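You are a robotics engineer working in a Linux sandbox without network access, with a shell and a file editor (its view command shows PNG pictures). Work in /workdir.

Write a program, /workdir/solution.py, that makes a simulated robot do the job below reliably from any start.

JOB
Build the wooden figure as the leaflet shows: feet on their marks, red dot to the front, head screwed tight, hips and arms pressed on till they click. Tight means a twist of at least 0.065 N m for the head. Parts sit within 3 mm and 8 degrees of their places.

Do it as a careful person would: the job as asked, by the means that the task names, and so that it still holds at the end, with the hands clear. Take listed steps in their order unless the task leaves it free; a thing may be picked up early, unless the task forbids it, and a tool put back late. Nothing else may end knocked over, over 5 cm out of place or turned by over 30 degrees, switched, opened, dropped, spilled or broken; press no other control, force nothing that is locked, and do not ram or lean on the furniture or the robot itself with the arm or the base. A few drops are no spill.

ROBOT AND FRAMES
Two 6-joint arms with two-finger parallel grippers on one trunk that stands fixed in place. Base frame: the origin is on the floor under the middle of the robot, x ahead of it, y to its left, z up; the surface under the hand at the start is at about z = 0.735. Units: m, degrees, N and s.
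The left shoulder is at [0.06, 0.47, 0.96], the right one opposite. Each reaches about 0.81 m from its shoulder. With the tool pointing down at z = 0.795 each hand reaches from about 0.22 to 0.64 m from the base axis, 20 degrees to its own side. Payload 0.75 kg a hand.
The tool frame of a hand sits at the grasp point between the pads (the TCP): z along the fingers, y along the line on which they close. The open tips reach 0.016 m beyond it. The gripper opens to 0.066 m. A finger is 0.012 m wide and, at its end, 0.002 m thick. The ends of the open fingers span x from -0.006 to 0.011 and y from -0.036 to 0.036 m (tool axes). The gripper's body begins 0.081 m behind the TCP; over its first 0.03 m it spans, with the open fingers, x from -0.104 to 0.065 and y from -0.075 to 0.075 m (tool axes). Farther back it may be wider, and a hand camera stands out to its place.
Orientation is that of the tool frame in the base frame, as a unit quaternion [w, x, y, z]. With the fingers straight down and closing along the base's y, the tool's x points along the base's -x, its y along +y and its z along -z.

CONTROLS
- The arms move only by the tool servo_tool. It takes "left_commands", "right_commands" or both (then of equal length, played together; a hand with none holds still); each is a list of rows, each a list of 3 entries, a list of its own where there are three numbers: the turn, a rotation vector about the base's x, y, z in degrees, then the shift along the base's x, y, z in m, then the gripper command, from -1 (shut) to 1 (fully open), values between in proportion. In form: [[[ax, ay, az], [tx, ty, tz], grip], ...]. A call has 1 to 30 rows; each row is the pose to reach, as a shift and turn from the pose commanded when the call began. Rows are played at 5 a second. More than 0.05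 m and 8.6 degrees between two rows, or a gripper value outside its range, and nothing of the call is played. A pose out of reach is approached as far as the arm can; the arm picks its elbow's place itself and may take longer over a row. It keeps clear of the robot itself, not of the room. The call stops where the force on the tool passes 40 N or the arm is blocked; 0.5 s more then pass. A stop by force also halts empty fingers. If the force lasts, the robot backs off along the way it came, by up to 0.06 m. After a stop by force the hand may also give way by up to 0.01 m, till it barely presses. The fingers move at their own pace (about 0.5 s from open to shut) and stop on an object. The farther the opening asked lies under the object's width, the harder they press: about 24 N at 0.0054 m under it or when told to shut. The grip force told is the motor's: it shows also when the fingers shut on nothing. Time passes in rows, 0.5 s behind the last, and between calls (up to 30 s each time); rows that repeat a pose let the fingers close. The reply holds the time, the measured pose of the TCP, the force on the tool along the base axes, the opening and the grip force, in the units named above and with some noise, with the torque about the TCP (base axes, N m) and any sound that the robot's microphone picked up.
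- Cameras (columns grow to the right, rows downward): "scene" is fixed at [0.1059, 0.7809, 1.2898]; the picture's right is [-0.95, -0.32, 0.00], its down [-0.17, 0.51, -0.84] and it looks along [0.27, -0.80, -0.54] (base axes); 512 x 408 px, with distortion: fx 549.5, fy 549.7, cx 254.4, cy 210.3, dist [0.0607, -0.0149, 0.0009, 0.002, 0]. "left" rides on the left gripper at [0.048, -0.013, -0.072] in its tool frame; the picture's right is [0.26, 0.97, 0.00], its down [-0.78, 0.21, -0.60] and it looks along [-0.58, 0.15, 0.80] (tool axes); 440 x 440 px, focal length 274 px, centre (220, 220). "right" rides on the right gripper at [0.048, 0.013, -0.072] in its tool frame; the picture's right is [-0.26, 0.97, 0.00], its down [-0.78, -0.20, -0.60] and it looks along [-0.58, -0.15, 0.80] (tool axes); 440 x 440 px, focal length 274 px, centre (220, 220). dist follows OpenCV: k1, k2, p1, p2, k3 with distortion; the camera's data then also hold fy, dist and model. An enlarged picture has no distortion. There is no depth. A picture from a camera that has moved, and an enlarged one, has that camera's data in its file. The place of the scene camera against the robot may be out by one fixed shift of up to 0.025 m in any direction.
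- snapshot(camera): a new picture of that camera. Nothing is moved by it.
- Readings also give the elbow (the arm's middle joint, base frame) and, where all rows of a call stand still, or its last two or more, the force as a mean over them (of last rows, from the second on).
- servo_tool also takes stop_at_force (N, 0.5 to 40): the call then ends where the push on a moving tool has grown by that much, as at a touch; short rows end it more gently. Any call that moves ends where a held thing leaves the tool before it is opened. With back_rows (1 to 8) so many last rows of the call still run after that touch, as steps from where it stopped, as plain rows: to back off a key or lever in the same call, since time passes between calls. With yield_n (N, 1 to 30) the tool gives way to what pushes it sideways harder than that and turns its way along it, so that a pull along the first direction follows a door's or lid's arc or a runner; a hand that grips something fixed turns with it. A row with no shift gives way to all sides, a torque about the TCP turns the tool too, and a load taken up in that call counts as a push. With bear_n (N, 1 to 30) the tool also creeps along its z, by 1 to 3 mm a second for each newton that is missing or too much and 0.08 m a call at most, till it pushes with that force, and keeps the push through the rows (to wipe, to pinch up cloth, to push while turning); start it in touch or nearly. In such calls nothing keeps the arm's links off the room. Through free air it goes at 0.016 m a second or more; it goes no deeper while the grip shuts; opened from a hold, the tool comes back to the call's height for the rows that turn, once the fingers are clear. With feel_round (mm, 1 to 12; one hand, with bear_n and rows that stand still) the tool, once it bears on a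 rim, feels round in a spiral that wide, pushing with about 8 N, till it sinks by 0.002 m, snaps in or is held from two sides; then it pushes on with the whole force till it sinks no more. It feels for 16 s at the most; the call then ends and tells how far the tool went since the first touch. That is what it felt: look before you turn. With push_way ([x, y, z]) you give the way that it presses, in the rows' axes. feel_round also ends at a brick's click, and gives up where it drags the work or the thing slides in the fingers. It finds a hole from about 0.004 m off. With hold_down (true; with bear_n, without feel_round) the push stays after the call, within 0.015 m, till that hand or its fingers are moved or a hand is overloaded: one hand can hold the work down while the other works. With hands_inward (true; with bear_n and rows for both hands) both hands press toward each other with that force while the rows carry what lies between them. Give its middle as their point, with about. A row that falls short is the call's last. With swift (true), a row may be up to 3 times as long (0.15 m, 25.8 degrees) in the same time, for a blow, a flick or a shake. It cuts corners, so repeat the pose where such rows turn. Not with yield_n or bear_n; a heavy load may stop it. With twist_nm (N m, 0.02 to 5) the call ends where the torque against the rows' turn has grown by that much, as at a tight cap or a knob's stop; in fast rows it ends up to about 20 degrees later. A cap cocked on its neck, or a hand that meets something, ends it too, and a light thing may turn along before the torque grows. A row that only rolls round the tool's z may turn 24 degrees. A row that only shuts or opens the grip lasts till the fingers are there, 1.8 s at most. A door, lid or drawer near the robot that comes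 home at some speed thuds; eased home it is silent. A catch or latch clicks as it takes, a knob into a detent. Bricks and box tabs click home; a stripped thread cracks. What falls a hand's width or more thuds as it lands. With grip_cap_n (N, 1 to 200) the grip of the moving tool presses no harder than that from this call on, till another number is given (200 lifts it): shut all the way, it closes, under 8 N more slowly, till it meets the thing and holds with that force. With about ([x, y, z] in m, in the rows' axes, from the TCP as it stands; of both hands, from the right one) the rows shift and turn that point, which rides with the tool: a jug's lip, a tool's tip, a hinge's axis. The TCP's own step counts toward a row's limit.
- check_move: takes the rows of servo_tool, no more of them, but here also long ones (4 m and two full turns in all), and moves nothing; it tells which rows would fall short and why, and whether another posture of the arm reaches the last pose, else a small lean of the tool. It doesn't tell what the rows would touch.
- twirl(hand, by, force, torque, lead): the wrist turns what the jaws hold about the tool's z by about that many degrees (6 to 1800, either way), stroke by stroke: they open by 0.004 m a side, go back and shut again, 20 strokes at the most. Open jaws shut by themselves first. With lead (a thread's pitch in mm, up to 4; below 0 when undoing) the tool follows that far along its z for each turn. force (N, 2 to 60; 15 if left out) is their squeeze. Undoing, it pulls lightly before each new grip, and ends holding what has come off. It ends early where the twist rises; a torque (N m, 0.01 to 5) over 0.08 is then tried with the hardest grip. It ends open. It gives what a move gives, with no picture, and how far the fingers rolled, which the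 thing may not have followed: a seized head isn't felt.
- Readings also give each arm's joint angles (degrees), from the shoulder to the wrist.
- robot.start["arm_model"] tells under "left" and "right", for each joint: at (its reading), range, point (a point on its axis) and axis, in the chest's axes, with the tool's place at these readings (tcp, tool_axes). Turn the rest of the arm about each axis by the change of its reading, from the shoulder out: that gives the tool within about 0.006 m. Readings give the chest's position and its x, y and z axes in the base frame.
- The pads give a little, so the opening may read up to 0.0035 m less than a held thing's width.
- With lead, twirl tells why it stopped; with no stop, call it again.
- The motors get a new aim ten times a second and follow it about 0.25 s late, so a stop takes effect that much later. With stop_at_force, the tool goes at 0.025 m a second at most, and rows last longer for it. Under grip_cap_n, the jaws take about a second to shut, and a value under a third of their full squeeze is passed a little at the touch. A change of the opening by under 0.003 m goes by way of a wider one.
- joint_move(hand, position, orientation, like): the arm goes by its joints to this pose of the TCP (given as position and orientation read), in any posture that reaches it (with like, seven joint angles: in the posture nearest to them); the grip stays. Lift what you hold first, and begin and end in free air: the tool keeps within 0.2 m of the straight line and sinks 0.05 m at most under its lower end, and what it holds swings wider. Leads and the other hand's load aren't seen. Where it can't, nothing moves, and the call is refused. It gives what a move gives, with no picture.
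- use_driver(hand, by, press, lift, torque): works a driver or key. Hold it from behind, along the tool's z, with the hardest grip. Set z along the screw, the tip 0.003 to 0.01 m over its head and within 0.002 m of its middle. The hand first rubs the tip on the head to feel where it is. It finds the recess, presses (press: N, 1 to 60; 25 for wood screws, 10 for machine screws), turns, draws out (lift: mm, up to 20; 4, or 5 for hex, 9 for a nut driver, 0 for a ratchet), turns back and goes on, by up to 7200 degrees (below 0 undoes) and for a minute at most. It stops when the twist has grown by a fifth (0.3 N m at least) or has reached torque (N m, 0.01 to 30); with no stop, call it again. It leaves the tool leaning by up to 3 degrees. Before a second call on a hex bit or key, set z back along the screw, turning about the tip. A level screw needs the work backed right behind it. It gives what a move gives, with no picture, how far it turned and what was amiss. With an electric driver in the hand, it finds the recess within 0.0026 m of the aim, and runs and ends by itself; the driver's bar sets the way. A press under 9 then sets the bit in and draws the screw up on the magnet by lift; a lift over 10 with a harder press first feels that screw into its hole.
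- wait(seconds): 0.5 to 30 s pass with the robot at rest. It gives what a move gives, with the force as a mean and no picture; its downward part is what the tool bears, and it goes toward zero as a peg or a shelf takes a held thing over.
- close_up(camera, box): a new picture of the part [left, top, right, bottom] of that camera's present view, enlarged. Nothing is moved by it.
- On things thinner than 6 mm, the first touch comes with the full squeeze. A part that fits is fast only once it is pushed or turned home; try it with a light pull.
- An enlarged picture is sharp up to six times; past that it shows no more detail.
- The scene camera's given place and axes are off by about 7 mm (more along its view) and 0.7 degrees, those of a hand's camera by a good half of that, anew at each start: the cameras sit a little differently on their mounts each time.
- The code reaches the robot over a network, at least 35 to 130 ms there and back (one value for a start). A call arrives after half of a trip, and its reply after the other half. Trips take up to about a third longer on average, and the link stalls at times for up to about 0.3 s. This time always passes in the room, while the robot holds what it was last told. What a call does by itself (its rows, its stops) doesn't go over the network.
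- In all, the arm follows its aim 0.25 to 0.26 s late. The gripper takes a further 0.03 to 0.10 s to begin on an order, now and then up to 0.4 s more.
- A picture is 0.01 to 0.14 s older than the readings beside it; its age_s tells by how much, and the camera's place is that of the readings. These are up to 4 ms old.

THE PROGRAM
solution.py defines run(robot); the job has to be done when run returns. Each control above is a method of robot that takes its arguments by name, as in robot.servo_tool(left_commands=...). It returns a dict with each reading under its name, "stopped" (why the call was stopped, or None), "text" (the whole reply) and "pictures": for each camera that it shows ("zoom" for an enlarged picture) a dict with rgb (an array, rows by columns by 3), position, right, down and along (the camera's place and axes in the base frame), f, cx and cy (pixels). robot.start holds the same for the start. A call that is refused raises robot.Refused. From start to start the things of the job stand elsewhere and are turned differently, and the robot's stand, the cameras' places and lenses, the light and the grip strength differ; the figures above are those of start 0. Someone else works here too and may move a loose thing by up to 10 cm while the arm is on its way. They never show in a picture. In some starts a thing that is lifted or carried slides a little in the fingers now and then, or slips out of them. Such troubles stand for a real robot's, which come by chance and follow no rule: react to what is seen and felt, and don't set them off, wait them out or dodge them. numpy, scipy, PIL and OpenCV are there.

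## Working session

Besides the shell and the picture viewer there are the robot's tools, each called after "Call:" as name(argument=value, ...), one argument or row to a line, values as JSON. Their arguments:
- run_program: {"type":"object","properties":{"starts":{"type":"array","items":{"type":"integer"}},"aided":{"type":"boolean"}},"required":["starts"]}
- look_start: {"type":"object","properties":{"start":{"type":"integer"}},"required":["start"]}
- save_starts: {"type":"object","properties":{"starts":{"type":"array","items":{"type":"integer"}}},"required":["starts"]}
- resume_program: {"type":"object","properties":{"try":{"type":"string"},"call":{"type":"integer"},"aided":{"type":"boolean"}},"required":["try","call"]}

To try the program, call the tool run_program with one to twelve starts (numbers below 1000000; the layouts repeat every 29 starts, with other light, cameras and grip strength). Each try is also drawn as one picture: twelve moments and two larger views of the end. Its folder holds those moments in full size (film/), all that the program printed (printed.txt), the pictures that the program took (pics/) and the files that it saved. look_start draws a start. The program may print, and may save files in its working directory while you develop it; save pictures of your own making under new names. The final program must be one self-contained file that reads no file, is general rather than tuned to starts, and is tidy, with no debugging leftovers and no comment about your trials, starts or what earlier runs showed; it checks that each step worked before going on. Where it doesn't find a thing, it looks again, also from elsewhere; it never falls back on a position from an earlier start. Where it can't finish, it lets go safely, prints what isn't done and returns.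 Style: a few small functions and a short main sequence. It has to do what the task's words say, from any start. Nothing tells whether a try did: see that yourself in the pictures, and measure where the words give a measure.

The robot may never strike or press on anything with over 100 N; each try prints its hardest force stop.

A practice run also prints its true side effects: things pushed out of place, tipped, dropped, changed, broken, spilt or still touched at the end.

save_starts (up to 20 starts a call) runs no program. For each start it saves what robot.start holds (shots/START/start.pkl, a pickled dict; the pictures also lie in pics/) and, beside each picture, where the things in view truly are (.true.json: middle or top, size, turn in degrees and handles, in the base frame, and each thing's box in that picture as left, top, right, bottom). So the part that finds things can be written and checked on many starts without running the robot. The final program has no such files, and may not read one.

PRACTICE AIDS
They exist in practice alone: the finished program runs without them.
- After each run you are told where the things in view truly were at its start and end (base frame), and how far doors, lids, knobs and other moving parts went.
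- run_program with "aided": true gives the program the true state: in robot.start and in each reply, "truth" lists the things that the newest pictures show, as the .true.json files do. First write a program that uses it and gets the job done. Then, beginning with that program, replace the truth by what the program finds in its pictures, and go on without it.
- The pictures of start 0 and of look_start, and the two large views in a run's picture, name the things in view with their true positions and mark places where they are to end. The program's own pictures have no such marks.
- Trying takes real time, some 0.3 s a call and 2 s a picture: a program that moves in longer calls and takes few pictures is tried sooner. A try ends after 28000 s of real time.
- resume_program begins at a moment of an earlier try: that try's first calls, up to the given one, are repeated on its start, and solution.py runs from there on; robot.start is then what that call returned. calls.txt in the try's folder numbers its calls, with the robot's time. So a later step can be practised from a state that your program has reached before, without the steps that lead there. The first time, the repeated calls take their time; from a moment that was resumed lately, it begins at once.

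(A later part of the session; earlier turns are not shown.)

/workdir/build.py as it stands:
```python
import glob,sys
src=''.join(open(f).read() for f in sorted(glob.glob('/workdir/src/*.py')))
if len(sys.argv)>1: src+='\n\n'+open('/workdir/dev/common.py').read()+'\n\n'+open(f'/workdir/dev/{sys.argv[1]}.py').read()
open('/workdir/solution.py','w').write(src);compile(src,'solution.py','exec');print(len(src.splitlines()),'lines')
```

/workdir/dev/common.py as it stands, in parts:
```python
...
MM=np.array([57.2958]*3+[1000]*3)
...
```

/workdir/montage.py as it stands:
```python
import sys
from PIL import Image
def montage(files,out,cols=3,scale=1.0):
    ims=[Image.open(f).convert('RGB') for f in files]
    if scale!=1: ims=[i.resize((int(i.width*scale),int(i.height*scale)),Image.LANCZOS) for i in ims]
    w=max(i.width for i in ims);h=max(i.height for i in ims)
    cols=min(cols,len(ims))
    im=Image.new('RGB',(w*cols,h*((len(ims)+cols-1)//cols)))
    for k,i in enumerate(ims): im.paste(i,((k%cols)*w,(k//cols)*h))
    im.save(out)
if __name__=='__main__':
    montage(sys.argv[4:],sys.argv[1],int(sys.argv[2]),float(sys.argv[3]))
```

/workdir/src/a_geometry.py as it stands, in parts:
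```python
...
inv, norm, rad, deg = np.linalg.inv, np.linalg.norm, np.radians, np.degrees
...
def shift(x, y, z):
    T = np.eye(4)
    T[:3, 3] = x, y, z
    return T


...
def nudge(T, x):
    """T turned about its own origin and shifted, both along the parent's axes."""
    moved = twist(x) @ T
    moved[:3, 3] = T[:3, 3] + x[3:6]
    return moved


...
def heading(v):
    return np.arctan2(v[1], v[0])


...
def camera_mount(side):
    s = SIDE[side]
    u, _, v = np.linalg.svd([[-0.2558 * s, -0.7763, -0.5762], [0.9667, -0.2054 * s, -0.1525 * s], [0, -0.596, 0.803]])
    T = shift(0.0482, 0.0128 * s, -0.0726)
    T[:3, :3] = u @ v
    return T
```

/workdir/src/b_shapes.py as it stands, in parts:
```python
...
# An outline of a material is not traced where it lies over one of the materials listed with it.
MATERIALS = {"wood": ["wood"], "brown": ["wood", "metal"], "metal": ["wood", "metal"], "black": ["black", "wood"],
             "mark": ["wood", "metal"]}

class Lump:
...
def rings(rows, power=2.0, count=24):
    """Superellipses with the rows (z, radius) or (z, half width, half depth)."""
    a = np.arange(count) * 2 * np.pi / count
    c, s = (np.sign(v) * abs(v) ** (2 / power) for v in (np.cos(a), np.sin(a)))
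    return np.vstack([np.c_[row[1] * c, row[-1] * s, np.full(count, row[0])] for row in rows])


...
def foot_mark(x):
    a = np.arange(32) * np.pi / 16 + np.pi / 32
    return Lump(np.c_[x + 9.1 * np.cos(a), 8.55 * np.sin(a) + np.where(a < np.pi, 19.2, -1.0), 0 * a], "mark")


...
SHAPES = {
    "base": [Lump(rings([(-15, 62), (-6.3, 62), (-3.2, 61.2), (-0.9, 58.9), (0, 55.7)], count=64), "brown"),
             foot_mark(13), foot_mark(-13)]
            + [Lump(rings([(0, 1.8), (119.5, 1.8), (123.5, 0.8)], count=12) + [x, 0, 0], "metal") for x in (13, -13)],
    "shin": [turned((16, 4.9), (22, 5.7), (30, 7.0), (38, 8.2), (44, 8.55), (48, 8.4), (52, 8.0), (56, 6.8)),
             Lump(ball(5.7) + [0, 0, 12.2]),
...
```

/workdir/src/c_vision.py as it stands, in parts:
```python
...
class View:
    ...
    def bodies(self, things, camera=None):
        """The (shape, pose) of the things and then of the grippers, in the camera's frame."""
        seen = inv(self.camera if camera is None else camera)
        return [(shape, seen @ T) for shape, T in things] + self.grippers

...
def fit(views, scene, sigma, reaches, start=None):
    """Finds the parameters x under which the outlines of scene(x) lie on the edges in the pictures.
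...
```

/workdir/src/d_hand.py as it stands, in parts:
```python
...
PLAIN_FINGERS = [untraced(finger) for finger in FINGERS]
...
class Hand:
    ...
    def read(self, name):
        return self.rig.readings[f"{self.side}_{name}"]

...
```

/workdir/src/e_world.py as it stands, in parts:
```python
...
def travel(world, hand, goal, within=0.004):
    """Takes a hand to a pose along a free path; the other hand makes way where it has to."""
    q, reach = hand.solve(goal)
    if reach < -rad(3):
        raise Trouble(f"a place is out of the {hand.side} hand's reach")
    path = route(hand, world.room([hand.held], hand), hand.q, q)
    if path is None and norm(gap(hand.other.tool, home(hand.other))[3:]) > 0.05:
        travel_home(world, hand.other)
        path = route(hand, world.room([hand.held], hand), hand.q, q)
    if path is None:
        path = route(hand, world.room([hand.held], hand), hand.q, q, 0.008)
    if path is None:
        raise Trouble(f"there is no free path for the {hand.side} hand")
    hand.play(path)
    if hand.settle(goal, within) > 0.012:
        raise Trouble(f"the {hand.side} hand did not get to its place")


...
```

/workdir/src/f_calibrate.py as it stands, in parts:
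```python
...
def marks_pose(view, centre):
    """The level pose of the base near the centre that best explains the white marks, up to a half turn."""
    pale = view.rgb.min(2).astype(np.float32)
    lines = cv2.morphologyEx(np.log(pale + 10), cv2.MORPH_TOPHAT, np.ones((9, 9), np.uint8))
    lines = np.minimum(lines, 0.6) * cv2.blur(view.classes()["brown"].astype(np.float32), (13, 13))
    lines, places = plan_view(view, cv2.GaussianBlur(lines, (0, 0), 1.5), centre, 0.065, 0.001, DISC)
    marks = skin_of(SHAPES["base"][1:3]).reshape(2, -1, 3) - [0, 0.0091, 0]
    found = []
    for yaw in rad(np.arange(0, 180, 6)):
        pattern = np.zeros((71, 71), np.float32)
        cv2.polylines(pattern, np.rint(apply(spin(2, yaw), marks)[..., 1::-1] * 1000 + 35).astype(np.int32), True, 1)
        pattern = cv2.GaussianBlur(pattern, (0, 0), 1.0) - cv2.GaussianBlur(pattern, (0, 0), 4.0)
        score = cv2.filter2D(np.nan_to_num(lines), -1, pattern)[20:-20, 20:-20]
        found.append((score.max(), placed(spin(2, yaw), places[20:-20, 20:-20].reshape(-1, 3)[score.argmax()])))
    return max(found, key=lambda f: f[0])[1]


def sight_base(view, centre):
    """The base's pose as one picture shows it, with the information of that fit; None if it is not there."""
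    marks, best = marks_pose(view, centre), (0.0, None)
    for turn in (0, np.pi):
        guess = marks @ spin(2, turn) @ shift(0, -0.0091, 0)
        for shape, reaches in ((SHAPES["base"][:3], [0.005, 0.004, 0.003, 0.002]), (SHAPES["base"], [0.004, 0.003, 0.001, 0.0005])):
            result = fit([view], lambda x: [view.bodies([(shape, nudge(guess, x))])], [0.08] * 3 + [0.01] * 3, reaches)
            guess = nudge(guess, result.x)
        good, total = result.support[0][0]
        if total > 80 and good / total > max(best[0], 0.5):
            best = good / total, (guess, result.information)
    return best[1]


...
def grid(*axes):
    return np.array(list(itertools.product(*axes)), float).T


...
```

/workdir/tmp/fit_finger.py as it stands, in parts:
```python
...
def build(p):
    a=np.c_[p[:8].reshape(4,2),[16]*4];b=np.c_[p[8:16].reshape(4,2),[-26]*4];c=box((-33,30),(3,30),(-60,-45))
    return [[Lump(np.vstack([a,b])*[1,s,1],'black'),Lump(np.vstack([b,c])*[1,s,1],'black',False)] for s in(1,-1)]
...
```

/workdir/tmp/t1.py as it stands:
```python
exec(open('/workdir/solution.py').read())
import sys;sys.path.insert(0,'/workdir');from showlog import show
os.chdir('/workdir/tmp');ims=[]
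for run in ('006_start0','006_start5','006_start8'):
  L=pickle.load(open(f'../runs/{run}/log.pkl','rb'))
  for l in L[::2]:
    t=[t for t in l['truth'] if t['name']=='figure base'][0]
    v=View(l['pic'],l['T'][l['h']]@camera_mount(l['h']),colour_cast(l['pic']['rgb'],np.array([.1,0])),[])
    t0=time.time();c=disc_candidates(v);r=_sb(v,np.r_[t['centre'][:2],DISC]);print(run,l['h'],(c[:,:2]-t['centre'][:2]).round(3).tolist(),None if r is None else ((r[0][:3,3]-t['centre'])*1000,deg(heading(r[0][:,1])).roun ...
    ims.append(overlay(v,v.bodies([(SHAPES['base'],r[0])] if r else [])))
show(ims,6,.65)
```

View /workdir/tmp/m.png

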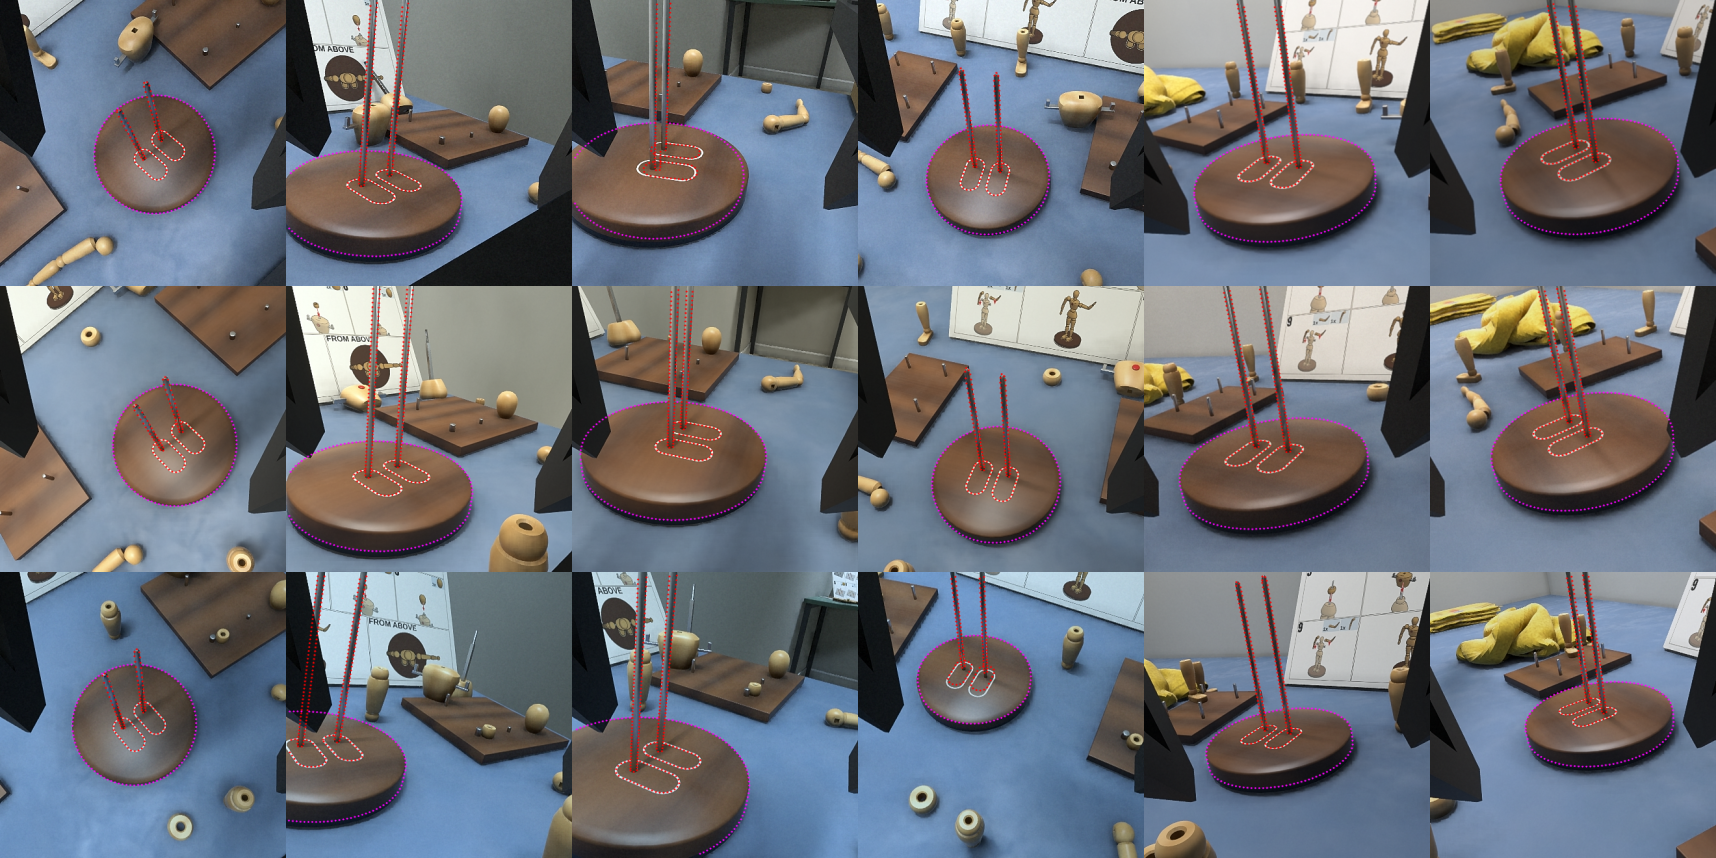

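```bash
cd /workdir; python3 - <<'E'
s=open('src/b_shapes.py').read()
s=s.replace('''"brown": ["wood", "metal"], "metal": ["wood", "metal"], "black": ["black", "wood"],
             "mark": ["wood", "metal"]}''','''"brown": ["wood", "metal", "brown"], "metal": ["wood", "metal"],
             "black": ["black", "wood"], "mark": ["wood", "metal"]}''')
s=s.replace('''[Lump(rings([(-15, 62), (-6.3, 62), (-3.2, 61.2), (-0.9, 58.9), (0, 55.7)], count=64), "brown"),
             foot_mark(13), foot_mark(-13)]''','''[foot_mark(13), foot_mark(-13),
             Lump(rings([(-6.3, 62), (-3.2, 61.2), (-0.9, 58.9), (0, 55.7)], count=64), "brown"),
             Lump(rings([(-20.5, 62), (-6.3, 62)], count=64), "brown", False)]''')
open('src/b_shapes.py','w').write(s)
s=open('src/f_calibrate.py').read()
s=s.replace('SHAPES["base"][1:3]','SHAPES["base"][:2]').replace('SHAPES["base"][:3]','SHAPES["base"][:4]').replace("max(best[0], 0.5)","max(best[0], 0.6)")
open('src/f_calibrate.py','w').write(s)
s=open('tmp/t1.py').read()
s=s.replace("np.array([.1,0])),[])","np.array([.1,0])),[(f,inv(camera_mount(l['h']))@shift(0,k*.033,0)) for f,k in zip(PLAIN_FINGERS,(1,-1))])")
s=s.replace("print(run,l['h'],(c[:,:2]-t['centre'][:2]).round(3).tolist(),None if r is None else ((r[0][:3,3]-t['centre'])*1000,deg(heading(r[0][:,1])).round(),t['yaw']),round(time.time()-t0,2))","print(None if r is None else fit([v],lambda x:[v.bodies([(SHAPES['base'],nudge(r[0],x))])],[.08]*3+[.01]*3,[.0005]).support[0][0],np.sqrt(np.diag(inv(r[1])))*MM)")
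open('tmp/t1.py','w').write(s)
E
python3 build.py cal && python3 tmp/t1.py
```

```text
1029 lines
[148. 169.] [0.21 0.45 0.76 0.23 0.14 0.73]
[218. 243.] [0.23 0.28 0.69 1.08 0.74 0.65]
[201. 231.] [0.35 0.19 0.5  0.5  1.21 0.77]
[157. 175.] [0.27 0.43 0.79 0.53 0.37 0.99]
[212. 245.] [0.26 0.29 0.72 0.63 0.6  0.41]
[197. 240.] [0.32 0.15 0.55 0.35 0.98 0.59]
[155. 176.] [0.21 0.56 0.75 0.19 0.15 0.68]
[234. 253.] [0.23 0.29 0.7  0.91 0.65 0.57]
[202. 234.] [0.29 0.17 0.52 0.36 0.8  0.49]
[161. 183.] [0.23 0.32 0.73 0.42 0.27 0.77]
[220. 248.] [0.32 0.36 0.64 0.65 0.66 0.42]
[204. 237.] [0.32 0.16 0.57 0.28 0.8  0.43]
[152. 176.] [0.19 0.44 0.71 0.23 0.13 0.68]
[149. 160.] [0.29 0.53 0.8  1.42 0.74 0.82]
[251. 270.] [0.29 0.18 0.49 0.39 0.79 0.65]
[138. 165.] [0.31 0.46 0.92 0.85 0.58 1.07]
[173. 214.] [0.3  0.32 0.81 0.97 0.94 0.57]
[161. 200.] [0.35 0.21 0.66 0.54 1.32 0.7 ]
```

Call:
run_program(
  starts=[0,3,4,13],
  aided=true,
)

```text
start 0: the program ran to its end; ended at 3 s after 3 calls; force stops 0; side effects: none; picture: runs/010_start0/film.png
truly, at the start (base frame, m): figure base middle [0.326, 0.131, 0.807], turned -83.0 degrees; shin with foot middle [0.509, 0.153, 0.763], turned -77.0 degrees; thigh middle [0.514, 0.248, 0.763], turned -67.0 degrees; shin with foot middle [0.318, 0.376, 0.763], turned -110.0 degrees; thigh middle [0.516, 0.373, 0.763], turned -170.0 degrees; waist ball middle [0.201, 0.212, 0.742], turned 123.0 degrees; chest piece middle [0.435, 0.061, 0.756], turned 104.0 degrees; neck middle [0.278, -0.106, 0.74], turned 76.0 degrees; hips with spine middle [0.537, -0.024, 0.774], turned 94.0 degrees; head middle [0.374, -0.087, 0.764], turned -90.0 degrees; hanging arm middle [0.294, 0.271, 0.742], turned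 -175.0 degrees; waving arm middle [0.247, -0.027, 0.742], turned -138.0 degrees; trunk parts board middle [0.41, -0.037, 0.749], turned -90.0 degrees; leg parts board middle [0.41, 0.285, 0.751], turned -90.0 degrees; leaflet middle [0.642, 0.127, 0.868], turned -90.0 degrees; yellow t-shirt middle [0.402, 0.519, 0.761], its own corners (two of the hem, then the upper outer ends) [[0.42, 0.511, 0.736], [0.386, 0.57, 0.736], [0.364, 0.606, 0.74], [0.469, 0.446, 0.736]], the middle of its top edge [0.402, 0.634, 0.736], 24% lying open
truly, at the end (base frame, m): figure base middle [0.326, 0.131, 0.807], turned -83.0 degrees; shin with foot middle [0.509, 0.153, 0.763], turned -77.0 degrees; thigh middle [0.514, 0.248, 0.763], turned -67.0 degrees; shin with foot middle [0.318, 0.376, 0.763], turned -110.0 degrees; thigh middle [0.516, 0.373, 0.763], turned -170.0 degrees; waist ball middle [0.201, 0.212, 0.742], turned 123.0 degrees; chest piece middle [0.435, 0.061, 0.756], turned 104.0 degrees; neck middle [0.278, -0.106, 0.74], turned 76.0 degrees; hips with spine middle [0.537, -0.024, 0.774], turned 94.0 degrees; head middle [0.374, -0.087, 0.764], turned -90.0 degrees; hanging arm middle [0.294, 0.271, 0.742], turned -175.0 degrees; waving arm middle [0.247, -0.027, 0.742], turned -138.0 degrees; trunk parts board middle [0.41, -0.037, 0.749], turned -90.0 degrees; leg parts board middle [0.41, 0.285, 0.751], turned -90.0 degrees; leaflet middle [0.642, 0.127, 0.868], turned -90.0 degrees
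EXC

start 3: the program ran to its end; ended at 63 s after 34 calls; force stops 0; side effects: none; picture: runs/010_start3/film.png
truly, at the start (base frame, m): figure base middle [0.34, 0.122, 0.807], turned -89.0 degrees; shin with foot middle [0.346, 0.269, 0.775], turned -68.0 degrees; thigh middle [0.486, 0.194, 0.763], turned 43.0 degrees; shin with foot middle [0.42, 0.196, 0.743], turned -79.0 degrees; thigh middle [0.235, 0.144, 0.763], turned -87.0 degrees; waist ball middle [0.528, 0.01, 0.742], turned 128.0 degrees; chest piece middle [0.47, -0.104, 0.768], turned -19.0 degrees; hips with spine middle [0.456, 0.121, 0.786], turned -88.0 degrees; head middle [0.4, -0.103, 0.764], turned -86.0 degrees; hanging arm middle [0.263, 0.311, 0.742], turned -157.0 degrees; waving arm middle [0.258, -0.045, 0.742], turned -121.0 degrees; trunk parts board middle [0.433, -0.051, 0.749], turned -86.0 degrees; leg parts board middle [0.406, 0.298, 0.751], turned -80.0 degrees; yellow t-shirt middle [0.402, 0.519, 0.761], its own corners (two of the hem, then the upper outer ends) [[0.42, 0.511, 0.736], [0.386, 0.57, 0.736], [0.364, 0.606, 0.74], [0.468, 0.446, 0.736]], the middle of its top edge [0.402, 0.634, 0.736], 24% lying open; leaflet middle [0.642, 0.109, 0.868], turned -90.0 degrees
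truly, at the end (base frame, m): figure base middle [0.34, 0.122, 0.807], turned -89.0 degrees; shin with foot middle [0.346, 0.269, 0.775], turned -68.0 degrees; thigh middle [0.486, 0.194, 0.763], turned 43.0 degrees; shin with foot middle [0.42, 0.196, 0.743], turned -79.0 degrees; thigh middle [0.235, 0.144, 0.763], turned -87.0 degrees; waist ball middle [0.528, 0.01, 0.742], turned 128.0 degrees; chest piece middle [0.47, -0.104, 0.768], turned -19.0 degrees; neck middle [0.248, 0.22, 0.74], turned -95.0 degrees; hips with spine middle [0.456, 0.121, 0.786], turned -88.0 degrees; head middle [0.4, -0.103, 0.764], turned -86.0 degrees; hanging arm middle [0.263, 0.311, 0.742], turned -157.0 degrees; waving arm middle [0.258, -0.045, 0.742], turned -121.0 degrees; trunk parts board middle [0.433, -0.051, 0.749], turned -86.0 degrees; leg parts board middle [0.406, 0.298, 0.751], turned -80.0 degrees; yellow t-shirt middle [0.402, 0.519, 0.761], its own corners (two of the hem, then the upper outer ends) [[0.42, 0.511, 0.736], [0.386, 0.57, 0.736], [0.364, 0.606, 0.74], [0.468, 0.446, 0.736]], the middle of its top edge [0.402, 0.634, 0.736], 24% lying open
EXC

start 4: the program ran to its end; ended at 41 s after 24 calls; force stops 0; side effects: none; picture: runs/010_start4/film.png
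truly, at the start (base frame, m): figure base middle [0.501, 0.085, 0.807], turned 88.0 degrees; shin with foot middle [0.569, 0.266, 0.743], turned 9.0 degrees; thigh middle [0.509, 0.337, 0.763], turned -115.0 degrees; shin with foot middle [0.292, 0.138, 0.763], turned 152.0 degrees; thigh middle [0.402, 0.047, 0.763], turned 162.0 degrees; waist ball middle [0.4, 0.129, 0.742], turned -10.0 degrees; chest piece middle [0.337, 0.051, 0.756], turned 81.0 degrees; neck middle [0.347, -0.161, 0.74], turned -40.0 degrees; hips with spine middle [0.511, -0.124, 0.798], turned -87.0 degrees; head middle [0.419, -0.127, 0.764], turned -170.0 degrees; hanging arm middle [0.308, 0.27, 0.742], turned -173.0 degrees; waving arm middle [0.323, -0.078, 0.742], turned -132.0 degrees; leg parts board middle [0.45, 0.231, 0.751], turned -88.0 degrees; yellow t-shirt middle [0.452, 0.469, 0.761], its own corners (two of the hem, then the upper outer ends) [[0.47, 0.461, 0.736], [0.436, 0.519, 0.736], [0.414, 0.556, 0.74], [0.519, 0.396, 0.736]], the middle of its top edge [0.452, 0.584, 0.736], 24% lying open; trunk parts board middle [0.469, -0.084, 0.749], turned -87.0 degrees; leaflet middle [0.689, 0.047, 0.868], turned -89.0 degrees
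truly, at the end (base frame, m): figure base middle [0.501, 0.085, 0.807], turned 88.0 degrees; shin with foot middle [0.569, 0.266, 0.743], turned 9.0 degrees; thigh middle [0.509, 0.337, 0.763], turned -115.0 degrees; shin with foot middle [0.292, 0.138, 0.763], turned 152.0 degrees; thigh middle [0.402, 0.047, 0.763], turned 162.0 degrees; waist ball middle [0.4, 0.129, 0.742], turned -10.0 degrees; chest piece middle [0.337, 0.051, 0.756], turned 81.0 degrees; neck middle [0.347, -0.161, 0.74], turned -40.0 degrees; hips with spine middle [0.511, -0.124, 0.798], turned -87.0 degrees; head middle [0.419, -0.127, 0.764], turned -170.0 degrees; hanging arm middle [0.308, 0.27, 0.742], turned -173.0 degrees; waving arm middle [0.323, -0.078, 0.742], turned -132.0 degrees; trunk parts board middle [0.469, -0.084, 0.749], turned -87.0 degrees; leaflet middle [0.689, 0.047, 0.868], turned -89.0 degrees; leg parts board middle [0.45, 0.231, 0.751], turned -88.0 degrees; yellow t-shirt middle [0.452, 0.469, 0.761], its own corners (two of the hem, then the upper outer ends) [[0.47, 0.461, 0.736], [0.436, 0.519, 0.736], [0.414, 0.556, 0.74], [0.519, 0.396, 0.736]], the middle of its top edge [0.452, 0.584, 0.736], 24% lying open
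EXC

start 13: the program ran to its end; ended at 40 s after 23 calls; force stops 0; side effects: none; picture: runs/010_start13/film.png
truly, at the start (base frame, m): figure base middle [0.542, 0.074, 0.807], turned 174.0 degrees; shin with foot middle [0.494, 0.222, 0.775], turned -27.0 degrees; thigh middle [0.349, 0.199, 0.763], turned 72.0 degrees; shin with foot middle [0.357, 0.153, 0.763], turned 176.0 degrees; thigh middle [0.538, 0.196, 0.775], turned -42.0 degrees; waist ball middle [0.662, 0.206, 0.742], turned 38.0 degrees; chest piece middle [0.412, 0.073, 0.756], turned 137.0 degrees; neck middle [0.376, -0.13, 0.74], turned 126.0 degrees; hips with spine middle [0.6, -0.054, 0.798], turned 27.0 degrees; head middle [0.529, -0.149, 0.764], turned -94.0 degrees; hanging arm middle [0.436, 0.216, 0.742], turned -173.0 degrees; waving arm middle [0.397, -0.044, 0.742], turned -126.0 degrees; leg parts board middle [0.56, 0.235, 0.751], turned -90.0 degrees; trunk parts board middle [0.568, -0.101, 0.749], turned -94.0 degrees; yellow t-shirt middle [0.552, 0.469, 0.761], its own corners (two of the hem, then the upper outer ends) [[0.57, 0.461, 0.736], [0.536, 0.519, 0.736], [0.514, 0.556, 0.74], [0.619, 0.396, 0.736]], the middle of its top edge [0.552, 0.584, 0.736], 24% lying open
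truly, at the end (base frame, m): figure base middle [0.542, 0.074, 0.807], turned 174.0 degrees; shin with foot middle [0.494, 0.222, 0.775], turned -27.0 degrees; thigh middle [0.349, 0.199, 0.763], turned 72.0 degrees; shin with foot middle [0.357, 0.153, 0.763], turned 176.0 degrees; thigh middle [0.538, 0.196, 0.775], turned -42.0 degrees; waist ball middle [0.662, 0.206, 0.742], turned 38.0 degrees; chest piece middle [0.412, 0.073, 0.756], turned 137.0 degrees; hips with spine middle [0.6, -0.054, 0.798], turned 27.0 degrees; head middle [0.529, -0.149, 0.764], turned -94.0 degrees; hanging arm middle [0.436, 0.216, 0.742], turned -173.0 degrees; waving arm middle [0.397, -0.044, 0.742], turned -126.0 degrees; trunk parts board middle [0.568, -0.101, 0.749], turned -94.0 degrees; leaflet middle [0.794, 0.046, 0.868], turned -91.0 degrees; leg parts board middle [0.56, 0.235, 0.751], turned -90.0 degrees; yellow t-shirt middle [0.552, 0.469, 0.761], its own corners (two of the hem, then the upper outer ends) [[0.57, 0.461, 0.736], [0.536, 0.519, 0.736], [0.514, 0.556, 0.74], [0.619, 0.396, 0.736]], the middle of its top edge [0.552, 0.584, 0.736], 24% lying open
EXC
```

```bash
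cd /workdir; for s in 0 3 4 13; do echo == $s; grep -v "^  File\|^    \|^Traceback" runs/010_start$s/log.txt | cut -c1-330; done; python3 montage.py tmp/m.png 6 0.6 runs/010_start3/dbg/*.jpg runs/010_start4/dbg/*.jpg
```

```text
== 0
[3 3s cpu1] Traceback (most recent call last):
<run_path>.Trouble: the left hand did not get to its place

== 3
[6 3s cpu1] fit_arms left epoch 0 [348.3  128.52] -177.4 misfit [0.1]
[9 11s cpu1] fit_arms left epoch 0 [348.68 128.2 ] -178.0 misfit [0.1 0.2]
[11 15s cpu2] fit_arms left epoch 0 [348.71 127.87] -177.8 misfit [0.3 0.4 0.5]
[13 19s cpu2] fit_arms left epoch 0 [348.78 127.83] -177.9 misfit [0.3 0.3 0.6 0.2]
[15 22s cpu2] fit_arms left epoch 0 [348.92 127.82] -177.9 misfit [0.4 0.4 0.6 0.2 0.8]
[17 24s cpu3] fit_arms left epoch 0 [348.85 127.47] -178.0 misfit [0.5 0.4 0.6 0.4 0.8 0.5]
[20 32s cpu3] fit_arms left epoch 0 [348.77 127.5 ] -177.9 misfit [0.4 0.5 0.5 0.3 1.  0.7 0.6]
[22 35s cpu4] fit_arms left epoch 0 [348.82 127.45] -177.9 misfit [0.4 0.5 0.5 0.3 1.  0.9 0.5 0.7]
[27 49s cpu4] fit_arms right epoch 0 [341.27 121.59] -179.1 misfit [0.4 0.5 0.5 0.3 1.  0.9 0.5 0.8 0.4]
[29 53s cpu5] fit_arms right epoch 0 [341.57 121.87] -179.1 misfit [0.4 0.5 0.5 0.3 1.  0.9 0.5 0.8 0.3 0.6]
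[31 56s cpu5] fit_arms right epoch 0 [341.47 121.5 ] -179.1 misfit [0.4 0.5 0.5 0.3 1.  0.9 0.5 0.7 0.5 0.8 0.6]
[33 60s cpu6] fit_arms right epoch 0 [341.52 121.45] -179.0 misfit [0.4 0.5 0.5 0.3 1.  0.9 0.5 0.7 0.6 0.8 0.7 0.3]
[34 63s cpu6] Traceback (most recent call last):
<run_path>.Trouble: the right hand did not get to its place

== 4
[7 3s cpu1] fit_arms left epoch 0 [518.87 106.63] 1.6 misfit [0.4]
[10 12s cpu1] fit_arms left epoch 0 [519.71 102.97] 0.3 misfit [0.6 0.3]
[12 16s cpu2] fit_arms left epoch 0 [517.77  99.39] -0.2 misfit [0.4 0.6 0.5]
[14 19s cpu2] fit_arms left epoch 0 [519.2   98.85] -0.2 misfit [0.8 1.2 0.9 0.6]
[16 21s cpu3] fit_arms left epoch 0 [517.76  97.89] -0.3 misfit [0.6 0.8 0.7 0.4 0.3]
[18 24s cpu3] fit_arms left epoch 0 [518.48  98.23] -0.3 misfit [0.8 1.1 0.9 0.6 0.5 0.5]
[20 28s cpu4] fit_arms left epoch 0 [517.64  97.86] -0.5 misfit [0.7 1.2 1.  0.7 0.6 0.4 1. ]
[22 31s cpu4] fit_arms left epoch 0 [517.77  97.96] -0.3 misfit [0.5 0.8 0.7 0.5 0.4 0.4 0.7 0.6]
[24 41s cpu4] Traceback (most recent call last):
<run_path>.Trouble: the right hand did not get to its place

== 13
[6 3s cpu1] fit_arms left epoch 0 [541.37  60.26] 82.7 misfit [0.1]
[9 12s cpu1] fit_arms left epoch 0 [537.96  62.9 ] 82.7 misfit [0.8 0.6]
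[11 15s cpu2] fit_arms left epoch 0 [539.59  63.14] 82.7 misfit [1.  1.  0.7]
[13 18s cpu2] fit_arms left epoch 0 [537.11  65.16] 83.2 misfit [0.5 0.7 0.4 0.6]
[15 21s cpu2] fit_arms left epoch 0 [538.    65.78] 83.2 misfit [0.9 1.5 1.1 1.6 1. ]
[17 24s cpu3] fit_arms left epoch 0 [538.72  66.86] 83.4 misfit [1.  1.4 1.2 1.7 0.9 1. ]
[19 26s cpu3] fit_arms left epoch 0 [538.59  67.18] 83.4 misfit [1.1 1.4 1.2 1.8 0.8 0.9 1.2]
[21 30s cpu4] fit_arms left epoch 0 [538.5   66.46] 83.4 misfit [0.7 0.9 0.5 1.3 0.8 0.8 0.8 0.7]
[23 40s cpu4] Traceback (most recent call last):
<run_path>.Trouble: the right hand did not get to its place
```

View /workdir/tmp/m.png

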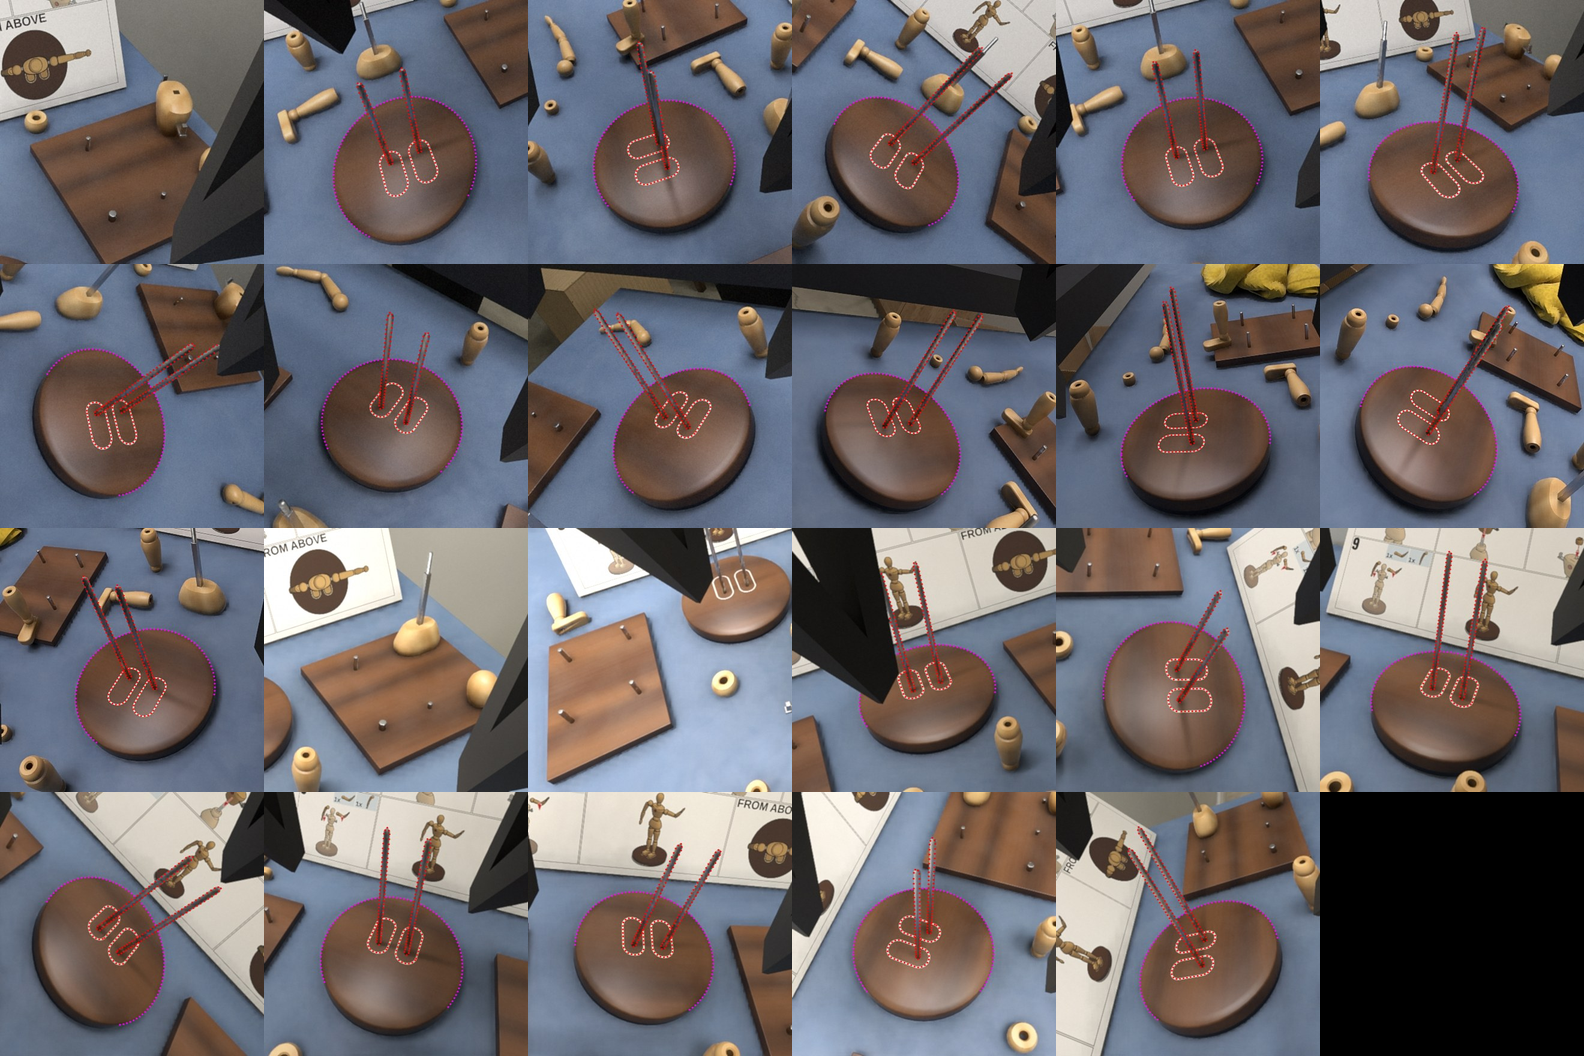

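```bash
cd /workdir; sed -i 's/if hand.settle(goal, within) > 0.012:/if hand.settle(goal, within) > within + 0.008:/' src/e_world.py; python3 build.py cal
```

```text
1029 lines
```

Call:
run_program(
  starts=[0,3,12],
  aided=true,
)

```text
start 0: the program ran to its end; ended at 190 s after 148 calls; force stops 0; side effects: none; picture: runs/011_start0/film.png
truly, at the start (base frame, m): figure base middle [0.326, 0.131, 0.807], turned -83.0 degrees; shin with foot middle [0.509, 0.153, 0.763], turned -77.0 degrees; thigh middle [0.514, 0.248, 0.763], turned -67.0 degrees; shin with foot middle [0.318, 0.376, 0.763], turned -110.0 degrees; thigh middle [0.516, 0.373, 0.763], turned -170.0 degrees; waist ball middle [0.201, 0.212, 0.742], turned 123.0 degrees; chest piece middle [0.435, 0.061, 0.756], turned 104.0 degrees; neck middle [0.278, -0.106, 0.74], turned 76.0 degrees; hips with spine middle [0.537, -0.024, 0.774], turned 94.0 degrees; head middle [0.374, -0.087, 0.764], turned -90.0 degrees; hanging arm middle [0.294, 0.271, 0.742], turned -175.0 degrees; waving arm middle [0.247, -0.027, 0.742], turned -138.0 degrees; trunk parts board middle [0.41, -0.037, 0.749], turned -90.0 degrees; leg parts board middle [0.41, 0.285, 0.751], turned -90.0 degrees; leaflet middle [0.642, 0.127, 0.868], turned -90.0 degrees; yellow t-shirt middle [0.402, 0.519, 0.761], its own corners (two of the hem, then the upper outer ends) [[0.42, 0.511, 0.736], [0.386, 0.57, 0.736], [0.364, 0.606, 0.74], [0.469, 0.446, 0.736]], the middle of its top edge [0.402, 0.634, 0.736], 24% lying open
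truly, at the end (base frame, m): figure base middle [0.262, 0.12, 0.807], turned -83.0 degrees; shin with foot middle [0.509, 0.153, 0.763], turned -77.0 degrees; thigh middle [0.514, 0.248, 0.763], turned -67.0 degrees; shin with foot middle [0.318, 0.376, 0.763], turned -110.0 degrees; thigh middle [0.516, 0.373, 0.763], turned -170.0 degrees; waist ball middle [0.201, 0.212, 0.742], turned 123.0 degrees; chest piece middle [0.435, 0.061, 0.756], turned 104.0 degrees; neck middle [0.278, -0.106, 0.74], turned 76.0 degrees; hips with spine middle [0.537, -0.024, 0.774], turned 94.0 degrees; head middle [0.374, -0.087, 0.764], turned -90.0 degrees; hanging arm middle [0.294, 0.271, 0.742], turned -175.0 degrees; waving arm middle [0.247, -0.027, 0.742], turned -138.0 degrees; leg parts board middle [0.41, 0.285, 0.751], turned -90.0 degrees; trunk parts board middle [0.41, -0.037, 0.749], turned -90.0 degrees; leaflet middle [0.642, 0.127, 0.868], turned -90.0 degrees; yellow t-shirt middle [0.402, 0.519, 0.761], its own corners (two of the hem, then the upper outer ends) [[0.42, 0.511, 0.736], [0.386, 0.57, 0.736], [0.364, 0.606, 0.74], [0.469, 0.446, 0.736]], the middle of its top edge [0.402, 0.634, 0.736], 24% lying open

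start 3: the program ran to its end; ended at 192 s after 139 calls; force stops 0; side effects: none; picture: runs/011_start3/film.png
truly, at the start (base frame, m): figure base middle [0.34, 0.122, 0.807], turned -89.0 degrees; shin with foot middle [0.346, 0.269, 0.775], turned -68.0 degrees; thigh middle [0.486, 0.194, 0.763], turned 43.0 degrees; shin with foot middle [0.42, 0.196, 0.743], turned -79.0 degrees; thigh middle [0.235, 0.144, 0.763], turned -87.0 degrees; waist ball middle [0.528, 0.01, 0.742], turned 128.0 degrees; chest piece middle [0.47, -0.104, 0.768], turned -19.0 degrees; hips with spine middle [0.456, 0.121, 0.786], turned -88.0 degrees; head middle [0.4, -0.103, 0.764], turned -86.0 degrees; hanging arm middle [0.263, 0.311, 0.742], turned -157.0 degrees; waving arm middle [0.258, -0.045, 0.742], turned -121.0 degrees; trunk parts board middle [0.433, -0.051, 0.749], turned -86.0 degrees; leg parts board middle [0.406, 0.298, 0.751], turned -80.0 degrees; yellow t-shirt middle [0.402, 0.519, 0.761], its own corners (two of the hem, then the upper outer ends) [[0.42, 0.511, 0.736], [0.386, 0.57, 0.736], [0.364, 0.606, 0.74], [0.468, 0.446, 0.736]], the middle of its top edge [0.402, 0.634, 0.736], 24% lying open; leaflet middle [0.642, 0.109, 0.868], turned -90.0 degrees
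truly, at the end (base frame, m): figure base middle [0.34, 0.122, 0.807], turned -89.0 degrees; shin with foot middle [0.346, 0.269, 0.775], turned -68.0 degrees; thigh middle [0.486, 0.194, 0.763], turned 43.0 degrees; shin with foot middle [0.42, 0.196, 0.743], turned -79.0 degrees; thigh middle [0.235, 0.144, 0.763], turned -87.0 degrees; waist ball middle [0.528, 0.01, 0.742], turned 128.0 degrees; hips with spine middle [0.456, 0.121, 0.786], turned -88.0 degrees; head middle [0.4, -0.103, 0.764], turned -86.0 degrees; hanging arm middle [0.263, 0.311, 0.742], turned -157.0 degrees; waving arm middle [0.258, -0.045, 0.742], turned -121.0 degrees; leg parts board middle [0.406, 0.298, 0.751], turned -80.0 degrees; leaflet middle [0.642, 0.109, 0.868], turned -90.0 degrees; trunk parts board middle [0.433, -0.051, 0.749], turned -86.0 degrees; yellow t-shirt middle [0.402, 0.519, 0.761], its own corners (two of the hem, then the upper outer ends) [[0.42, 0.511, 0.736], [0.386, 0.57, 0.736], [0.364, 0.606, 0.74], [0.468, 0.446, 0.736]], the middle of its top edge [0.402, 0.634, 0.736], 24% lying open

start 12: the program ran to its end; ended at 197 s after 145 calls; force stops 0; side effects: none; picture: runs/011_start12/film.png
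truly, at the start (base frame, m): figure base middle [0.372, 0.081, 0.807], turned -93.0 degrees; shin with foot middle [0.27, 0.042, 0.763], turned 24.0 degrees; thigh middle [0.512, 0.317, 0.763], turned 93.0 degrees; shin with foot middle [0.509, 0.111, 0.763], turned 29.0 degrees; thigh middle [0.421, 0.315, 0.763], turned -44.0 degrees; waist ball middle [0.344, -0.166, 0.742], turned 34.0 degrees; chest piece middle [0.566, -0.021, 0.748], turned -66.0 degrees; neck middle [0.51, 0.055, 0.74], turned -21.0 degrees; hips with spine middle [0.638, -0.139, 0.744], turned -77.0 degrees; head middle [0.448, -0.156, 0.764], turned -86.0 degrees; hanging arm middle [0.297, 0.214, 0.742], turned -180.0 degrees; waving arm middle [0.331, -0.064, 0.742], turned -120.0 degrees; leg parts board middle [0.46, 0.235, 0.751], turned -90.0 degrees; trunk parts board middle [0.48, -0.103, 0.749], turned -86.0 degrees; leaflet middle [0.696, 0.116, 0.868], turned -90.0 degrees; yellow t-shirt middle [0.452, 0.469, 0.761], its own corners (two of the hem, then the upper outer ends) [[0.47, 0.461, 0.736], [0.436, 0.519, 0.736], [0.414, 0.556, 0.74], [0.519, 0.396, 0.736]], the middle of its top edge [0.452, 0.584, 0.736], 24% lying open
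truly, at the end (base frame, m): figure base middle [0.372, 0.081, 0.807], turned -93.0 degrees; shin with foot middle [0.27, 0.042, 0.763], turned 24.0 degrees; thigh middle [0.512, 0.317, 0.763], turned 93.0 degrees; shin with foot middle [0.509, 0.111, 0.763], turned 29.0 degrees; thigh middle [0.421, 0.315, 0.763], turned -44.0 degrees; waist ball middle [0.344, -0.166, 0.742], turned 34.0 degrees; chest piece middle [0.566, -0.021, 0.748], turned -66.0 degrees; neck middle [0.51, 0.055, 0.74], turned -21.0 degrees; hips with spine middle [0.638, -0.139, 0.744], turned -77.0 degrees; hanging arm middle [0.297, 0.214, 0.742], turned -180.0 degrees; waving arm middle [0.331, -0.064, 0.742], turned -120.0 degrees; leg parts board middle [0.46, 0.235, 0.751], turned -90.0 degrees; leaflet middle [0.696, 0.116, 0.868], turned -90.0 degrees; trunk parts board middle [0.48, -0.103, 0.749], turned -86.0 degrees; yellow t-shirt middle [0.452, 0.469, 0.761], its own corners (two of the hem, then the upper outer ends) [[0.47, 0.461, 0.736], [0.436, 0.519, 0.736], [0.414, 0.556, 0.74], [0.519, 0.396, 0.736]], the middle of its top edge [0.452, 0.584, 0.736], 24% lying open
```

```bash
cd /workdir; for s in 0 3 12; do echo == $s; grep -v "^  File\|^    \|^Traceback" runs/011_start$s/log.txt | awk '/fit_arms/{l=$0;next} {if(l){print l;l=""};print}' | cut -c1-250 | sed 's/^\[[^]]*\] small//' | tr '\n' '~' | sed 's/~ \[/ [/g' | tr '~' '\n'; done
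```

```text
== 0
[48 69s cpu9] fit_arms right epoch 1 [265.39 118.83] -173.2 misfit [0.6 0.6 0.6 0.4 1.  0.9 0.7 0.3 0.4 0.7 0.5 0.6]
[48 69s cpu9] left off [-2.03  0.43 -0.58  4.15 -1.26  2.  ] stand [-0.01  0.04 -0.   -0.26 -0.14 -0.22] cam [-0.32  0.45  0.19  2.32 -1.13  3.48] [ 0.13 -0.01]
[48 69s cpu9] right off [-0.69 -0.07  0.09  0.46  0.65 -0.48] stand [ 0.02  0.   -0.    0.26  0.14 -0.48] cam [-0.05  0.15  0.08 -3.47  2.27  0.24] [ 0.22 -0.02]
[48 69s cpu9] base [265.39 118.83 755.5 ] -173.1897547607077 {'name': 'figure base', 'centre': [0.262, 0.12, 0.807], 'size': [0.124, 0.124, 0.144], 'yaw': -83.0, 'tilt': 0, 'foot_top_z': [0.735, 0.879]}
[48 69s cpu9] CHECKPOINT cal 48
[53 78s cpu9] skip right 0.52 0.030000000000000002 [0.64 2.15 1.03] [2.12 0.97 1.71] [0.62 1.06 0.96] [3.04 1.28 1.83] [1.25 4.35 0.95] [2.18 5.3  1.57] [1.16 1.05 3.43] [4.24 1.06 2.  ] [4.81 0.9  1.89] [1.52 0.85 1.42] [2.22 1.48 1.44] [3.56 1.26 1.11] [3.58 1.38 3.12] [1.42 1.01 0.96]
[130 168s cpu9] down [-0.2   0.45 -1.63 -0.09  0.21  0.14 -0.53 -0.65  0.88 -0.71 -0.6  -0.09 -0.99 -0.08  1.47]
[139 179s cpu10] down [-0.42  1.13 -1.92 -0.58  0.54  1.45  0.3  -0.6   1.48  2.31 -0.64  3.16  1.32 -1.44  2.65]
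[148 190s cpu10] down [-0.56 -0.68  0.1   0.43  0.81 -0.1   0.72  0.27  2.84  0.16 -2.12  2.03  0.06 -0.81  1.66]
== 3
[39 69s cpu9] fit_arms right epoch 0 [341.5  121.21] -179.1 misfit [0.3 0.7 0.5 0.5 1.  0.7 0.5 0.6 0.9 1.1 0.7 0.8 0.4 1.4 0.6]
[39 69s cpu9] left off [-1.2   0.21 -0.26  2.46 -1.1   0.45] stand [ 0.03 -0.   -0.   -0.21  0.07  0.03] cam [ 0.35 -0.03 -0.06  3.87 -4.75 -2.75] [ 0.18 -0.03]
[39 69s cpu9] right off [-0.87  0.04 -0.21  1.64  0.93 -2.7 ] stand [ 0.04 -0.01 -0.    0.21 -0.07 -0.78] cam [-0.01  0.02 -0.26 -3.06 -3.35  5.24] [ 0.25 -0.04]
[39 69s cpu9] base [341.5  121.21 755.5 ] -179.09396756363617 {'name': 'figure base', 'centre': [0.34, 0.122, 0.807], 'size': [0.124, 0.124, 0.144], 'yaw': -89.0, 'tilt': 0, 'foot_top_z': [0.735, 0.879]}
[39 69s cpu9] CHECKPOINT cal 39
[44 77s cpu9] skip right 0.52 0.030000000000000002 [1.23 2.73 0.97] [1.74 1.01 1.39] [2.17 1.71 2.43] [1.   1.27 3.41] [1.05 0.45 2.77] [2.26 0.61 0.56] [1.16 1.92 3.11] [2.23 0.67 1.34] [2.97 1.97 3.33] [2.49 2.15 3.33] [1.61 1.99 1.03] [4.13 2.98 3.2 ] [2.06 0.22 1.51] [2.55 1.65 3.77]
[121 169s cpu9] down [-1.03 -0.91  0.63  0.35  0.9   0.98 -1.12  0.13  1.23  0.52 -0.24  2.05  0.65  0.12  0.94]
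[130 180s cpu9] down [ 1.08  0.11  1.7   0.77 -0.77  1.02 -0.64 -1.09  1.23  0.54  0.17  1.23 -2.06 -2.43  0.91]
[139 192s cpu9] down [ 0.33  1.16  0.47 -0.98 -0.53 -0.1   0.89  0.81  0.32 -1.71 -1.09  1.21  0.97  0.87  1.5 ]
== 12
[46 72s cpu8] fit_arms right epoch 0 [372.14  77.63] 176.8 misfit [0.7 1.  0.6 0.6 0.7 1.3 0.5 1.5 0.8 0.7 0.6 0.7]
[46 72s cpu8] left off [ 0.32 -0.22  0.11 -2.79 -1.23 -0.41] stand [-0.01 -0.01  0.   -0.06  1.   -0.65] cam [-0.05  0.16 -0.18  4.22  2.37 -5.01] [ 0.17 -0.03]
[46 72s cpu8] right off [-0.89 -0.25 -0.05  1.22  1.78  1.83] stand [ 0.05  0.04 -0.    0.06 -1.   -0.69] cam [-0.12 -0.66  0.4  -2.68 -1.83  0.18] [ 0.15 -0.02]
[46 72s cpu8] base [372.14  77.63 755.5 ] 176.79535634199237 {'name': 'figure base', 'centre': [0.372, 0.081, 0.807], 'size': [0.124, 0.124, 0.144], 'yaw': -93.0, 'tilt': 0, 'foot_top_z': [0.735, 0.879]}
[46 72s cpu8] CHECKPOINT cal 46
[51 81s cpu8] skip right 0.52 0.030000000000000002 [0.91 1.63 0.6 ] [1.9  2.93 2.12] [2.7  4.76 1.96] [3.87 2.68 0.82] [4.59 1.29 2.74] [2.88 1.36 0.77] [3.79 2.08 1.24] [3.39 1.1  1.15] [4.68 1.54 2.64] [2.2  0.73 1.65] [3.7  3.12 3.94] [3.07 2.98 2.15] [2.13 1.3  2.44] [3.23 1.59 1.68]
[127 174s cpu9] down [ 0.96 -1.94  3.07  1.58 -1.06  2.64 -0.52 -0.6   1.93  0.09  0.19  1.07  0.07  0.39  1.75]
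[136 185s cpu9] down [-0.48  0.88 -0.51 -0.38  0.82 -0.14  0.9  -0.64  0.2  -0.18  0.3   0.29 -0.72  0.1   0.86]
[145 196s cpu9] down [-0.49 -1.31  0.91 -0.12 -0.21  2.35 -0.05 -1.17  2.4   1.22 -0.52  2.73  0.52 -0.53  2.84]
```

```bash
cd /workdir; cat > tmp/t2.py <<'E'
import pickle,numpy as np,matplotlib;matplotlib.use('Agg');import matplotlib.pyplot as plt
B=np.radians([0.22, 0.8, 0.3, 0.15, 0.15, 0.15])
fig,ax=plt.subplots(6,2,figsize=(19,13))
for c,s in enumerate((3,12)):
    M=pickle.load(open(f'runs/011_start{s}/moves.pkl','rb'));M=[m for m in M if m[0]=='left']
    k=max(i for i,m in enumerate(M) if len(m[3])>8 and abs(m[3][-1]-m[1]).max()>.3)+1;M=M[k:k+43]
    cmd=[np.zeros(6)];rd=[M[0][1]];want=[M[0][1]]
    for side,q0,l0,path,q1 in M:
        lag=l0
        for st in np.diff(np.vstack([q0,path]),axis=0): lag=np.clip(lag+15*st,-B,B)
        cmd.append(cmd[-1]+path[-1]+lag-l0-q0);rd.append(q1);want.append(path[-1])
    cmd=np.degrees(cmd);rd=np.degrees(np.array(rd)-rd[0]);want=np.degrees(np.array(want)-want[0]);cmd-=(cmd-rd).mean(0)
    for j in range(6): ax[j,c].plot(cmd[:,j],'r.-',rd[:,j],'b.-',want[:,j],'g_');ax[j,c].grid()
plt.tight_layout();plt.savefig('tmp/m.png',dpi=85)
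E
python3 tmp/t2.py
```

```text
Traceback (most recent call last):
  File "/workdir/tmp/t2.py", line 1, in <module>
    import pickle,numpy as np,matplotlib;matplotlib.use('Agg');import matplotlib.pyplot as plt
    ^^^^^^^^^^^^^^^^^^^^^^^^^^^^^^^^^^^^
ModuleNotFoundError: No module named 'matplotlib'
```

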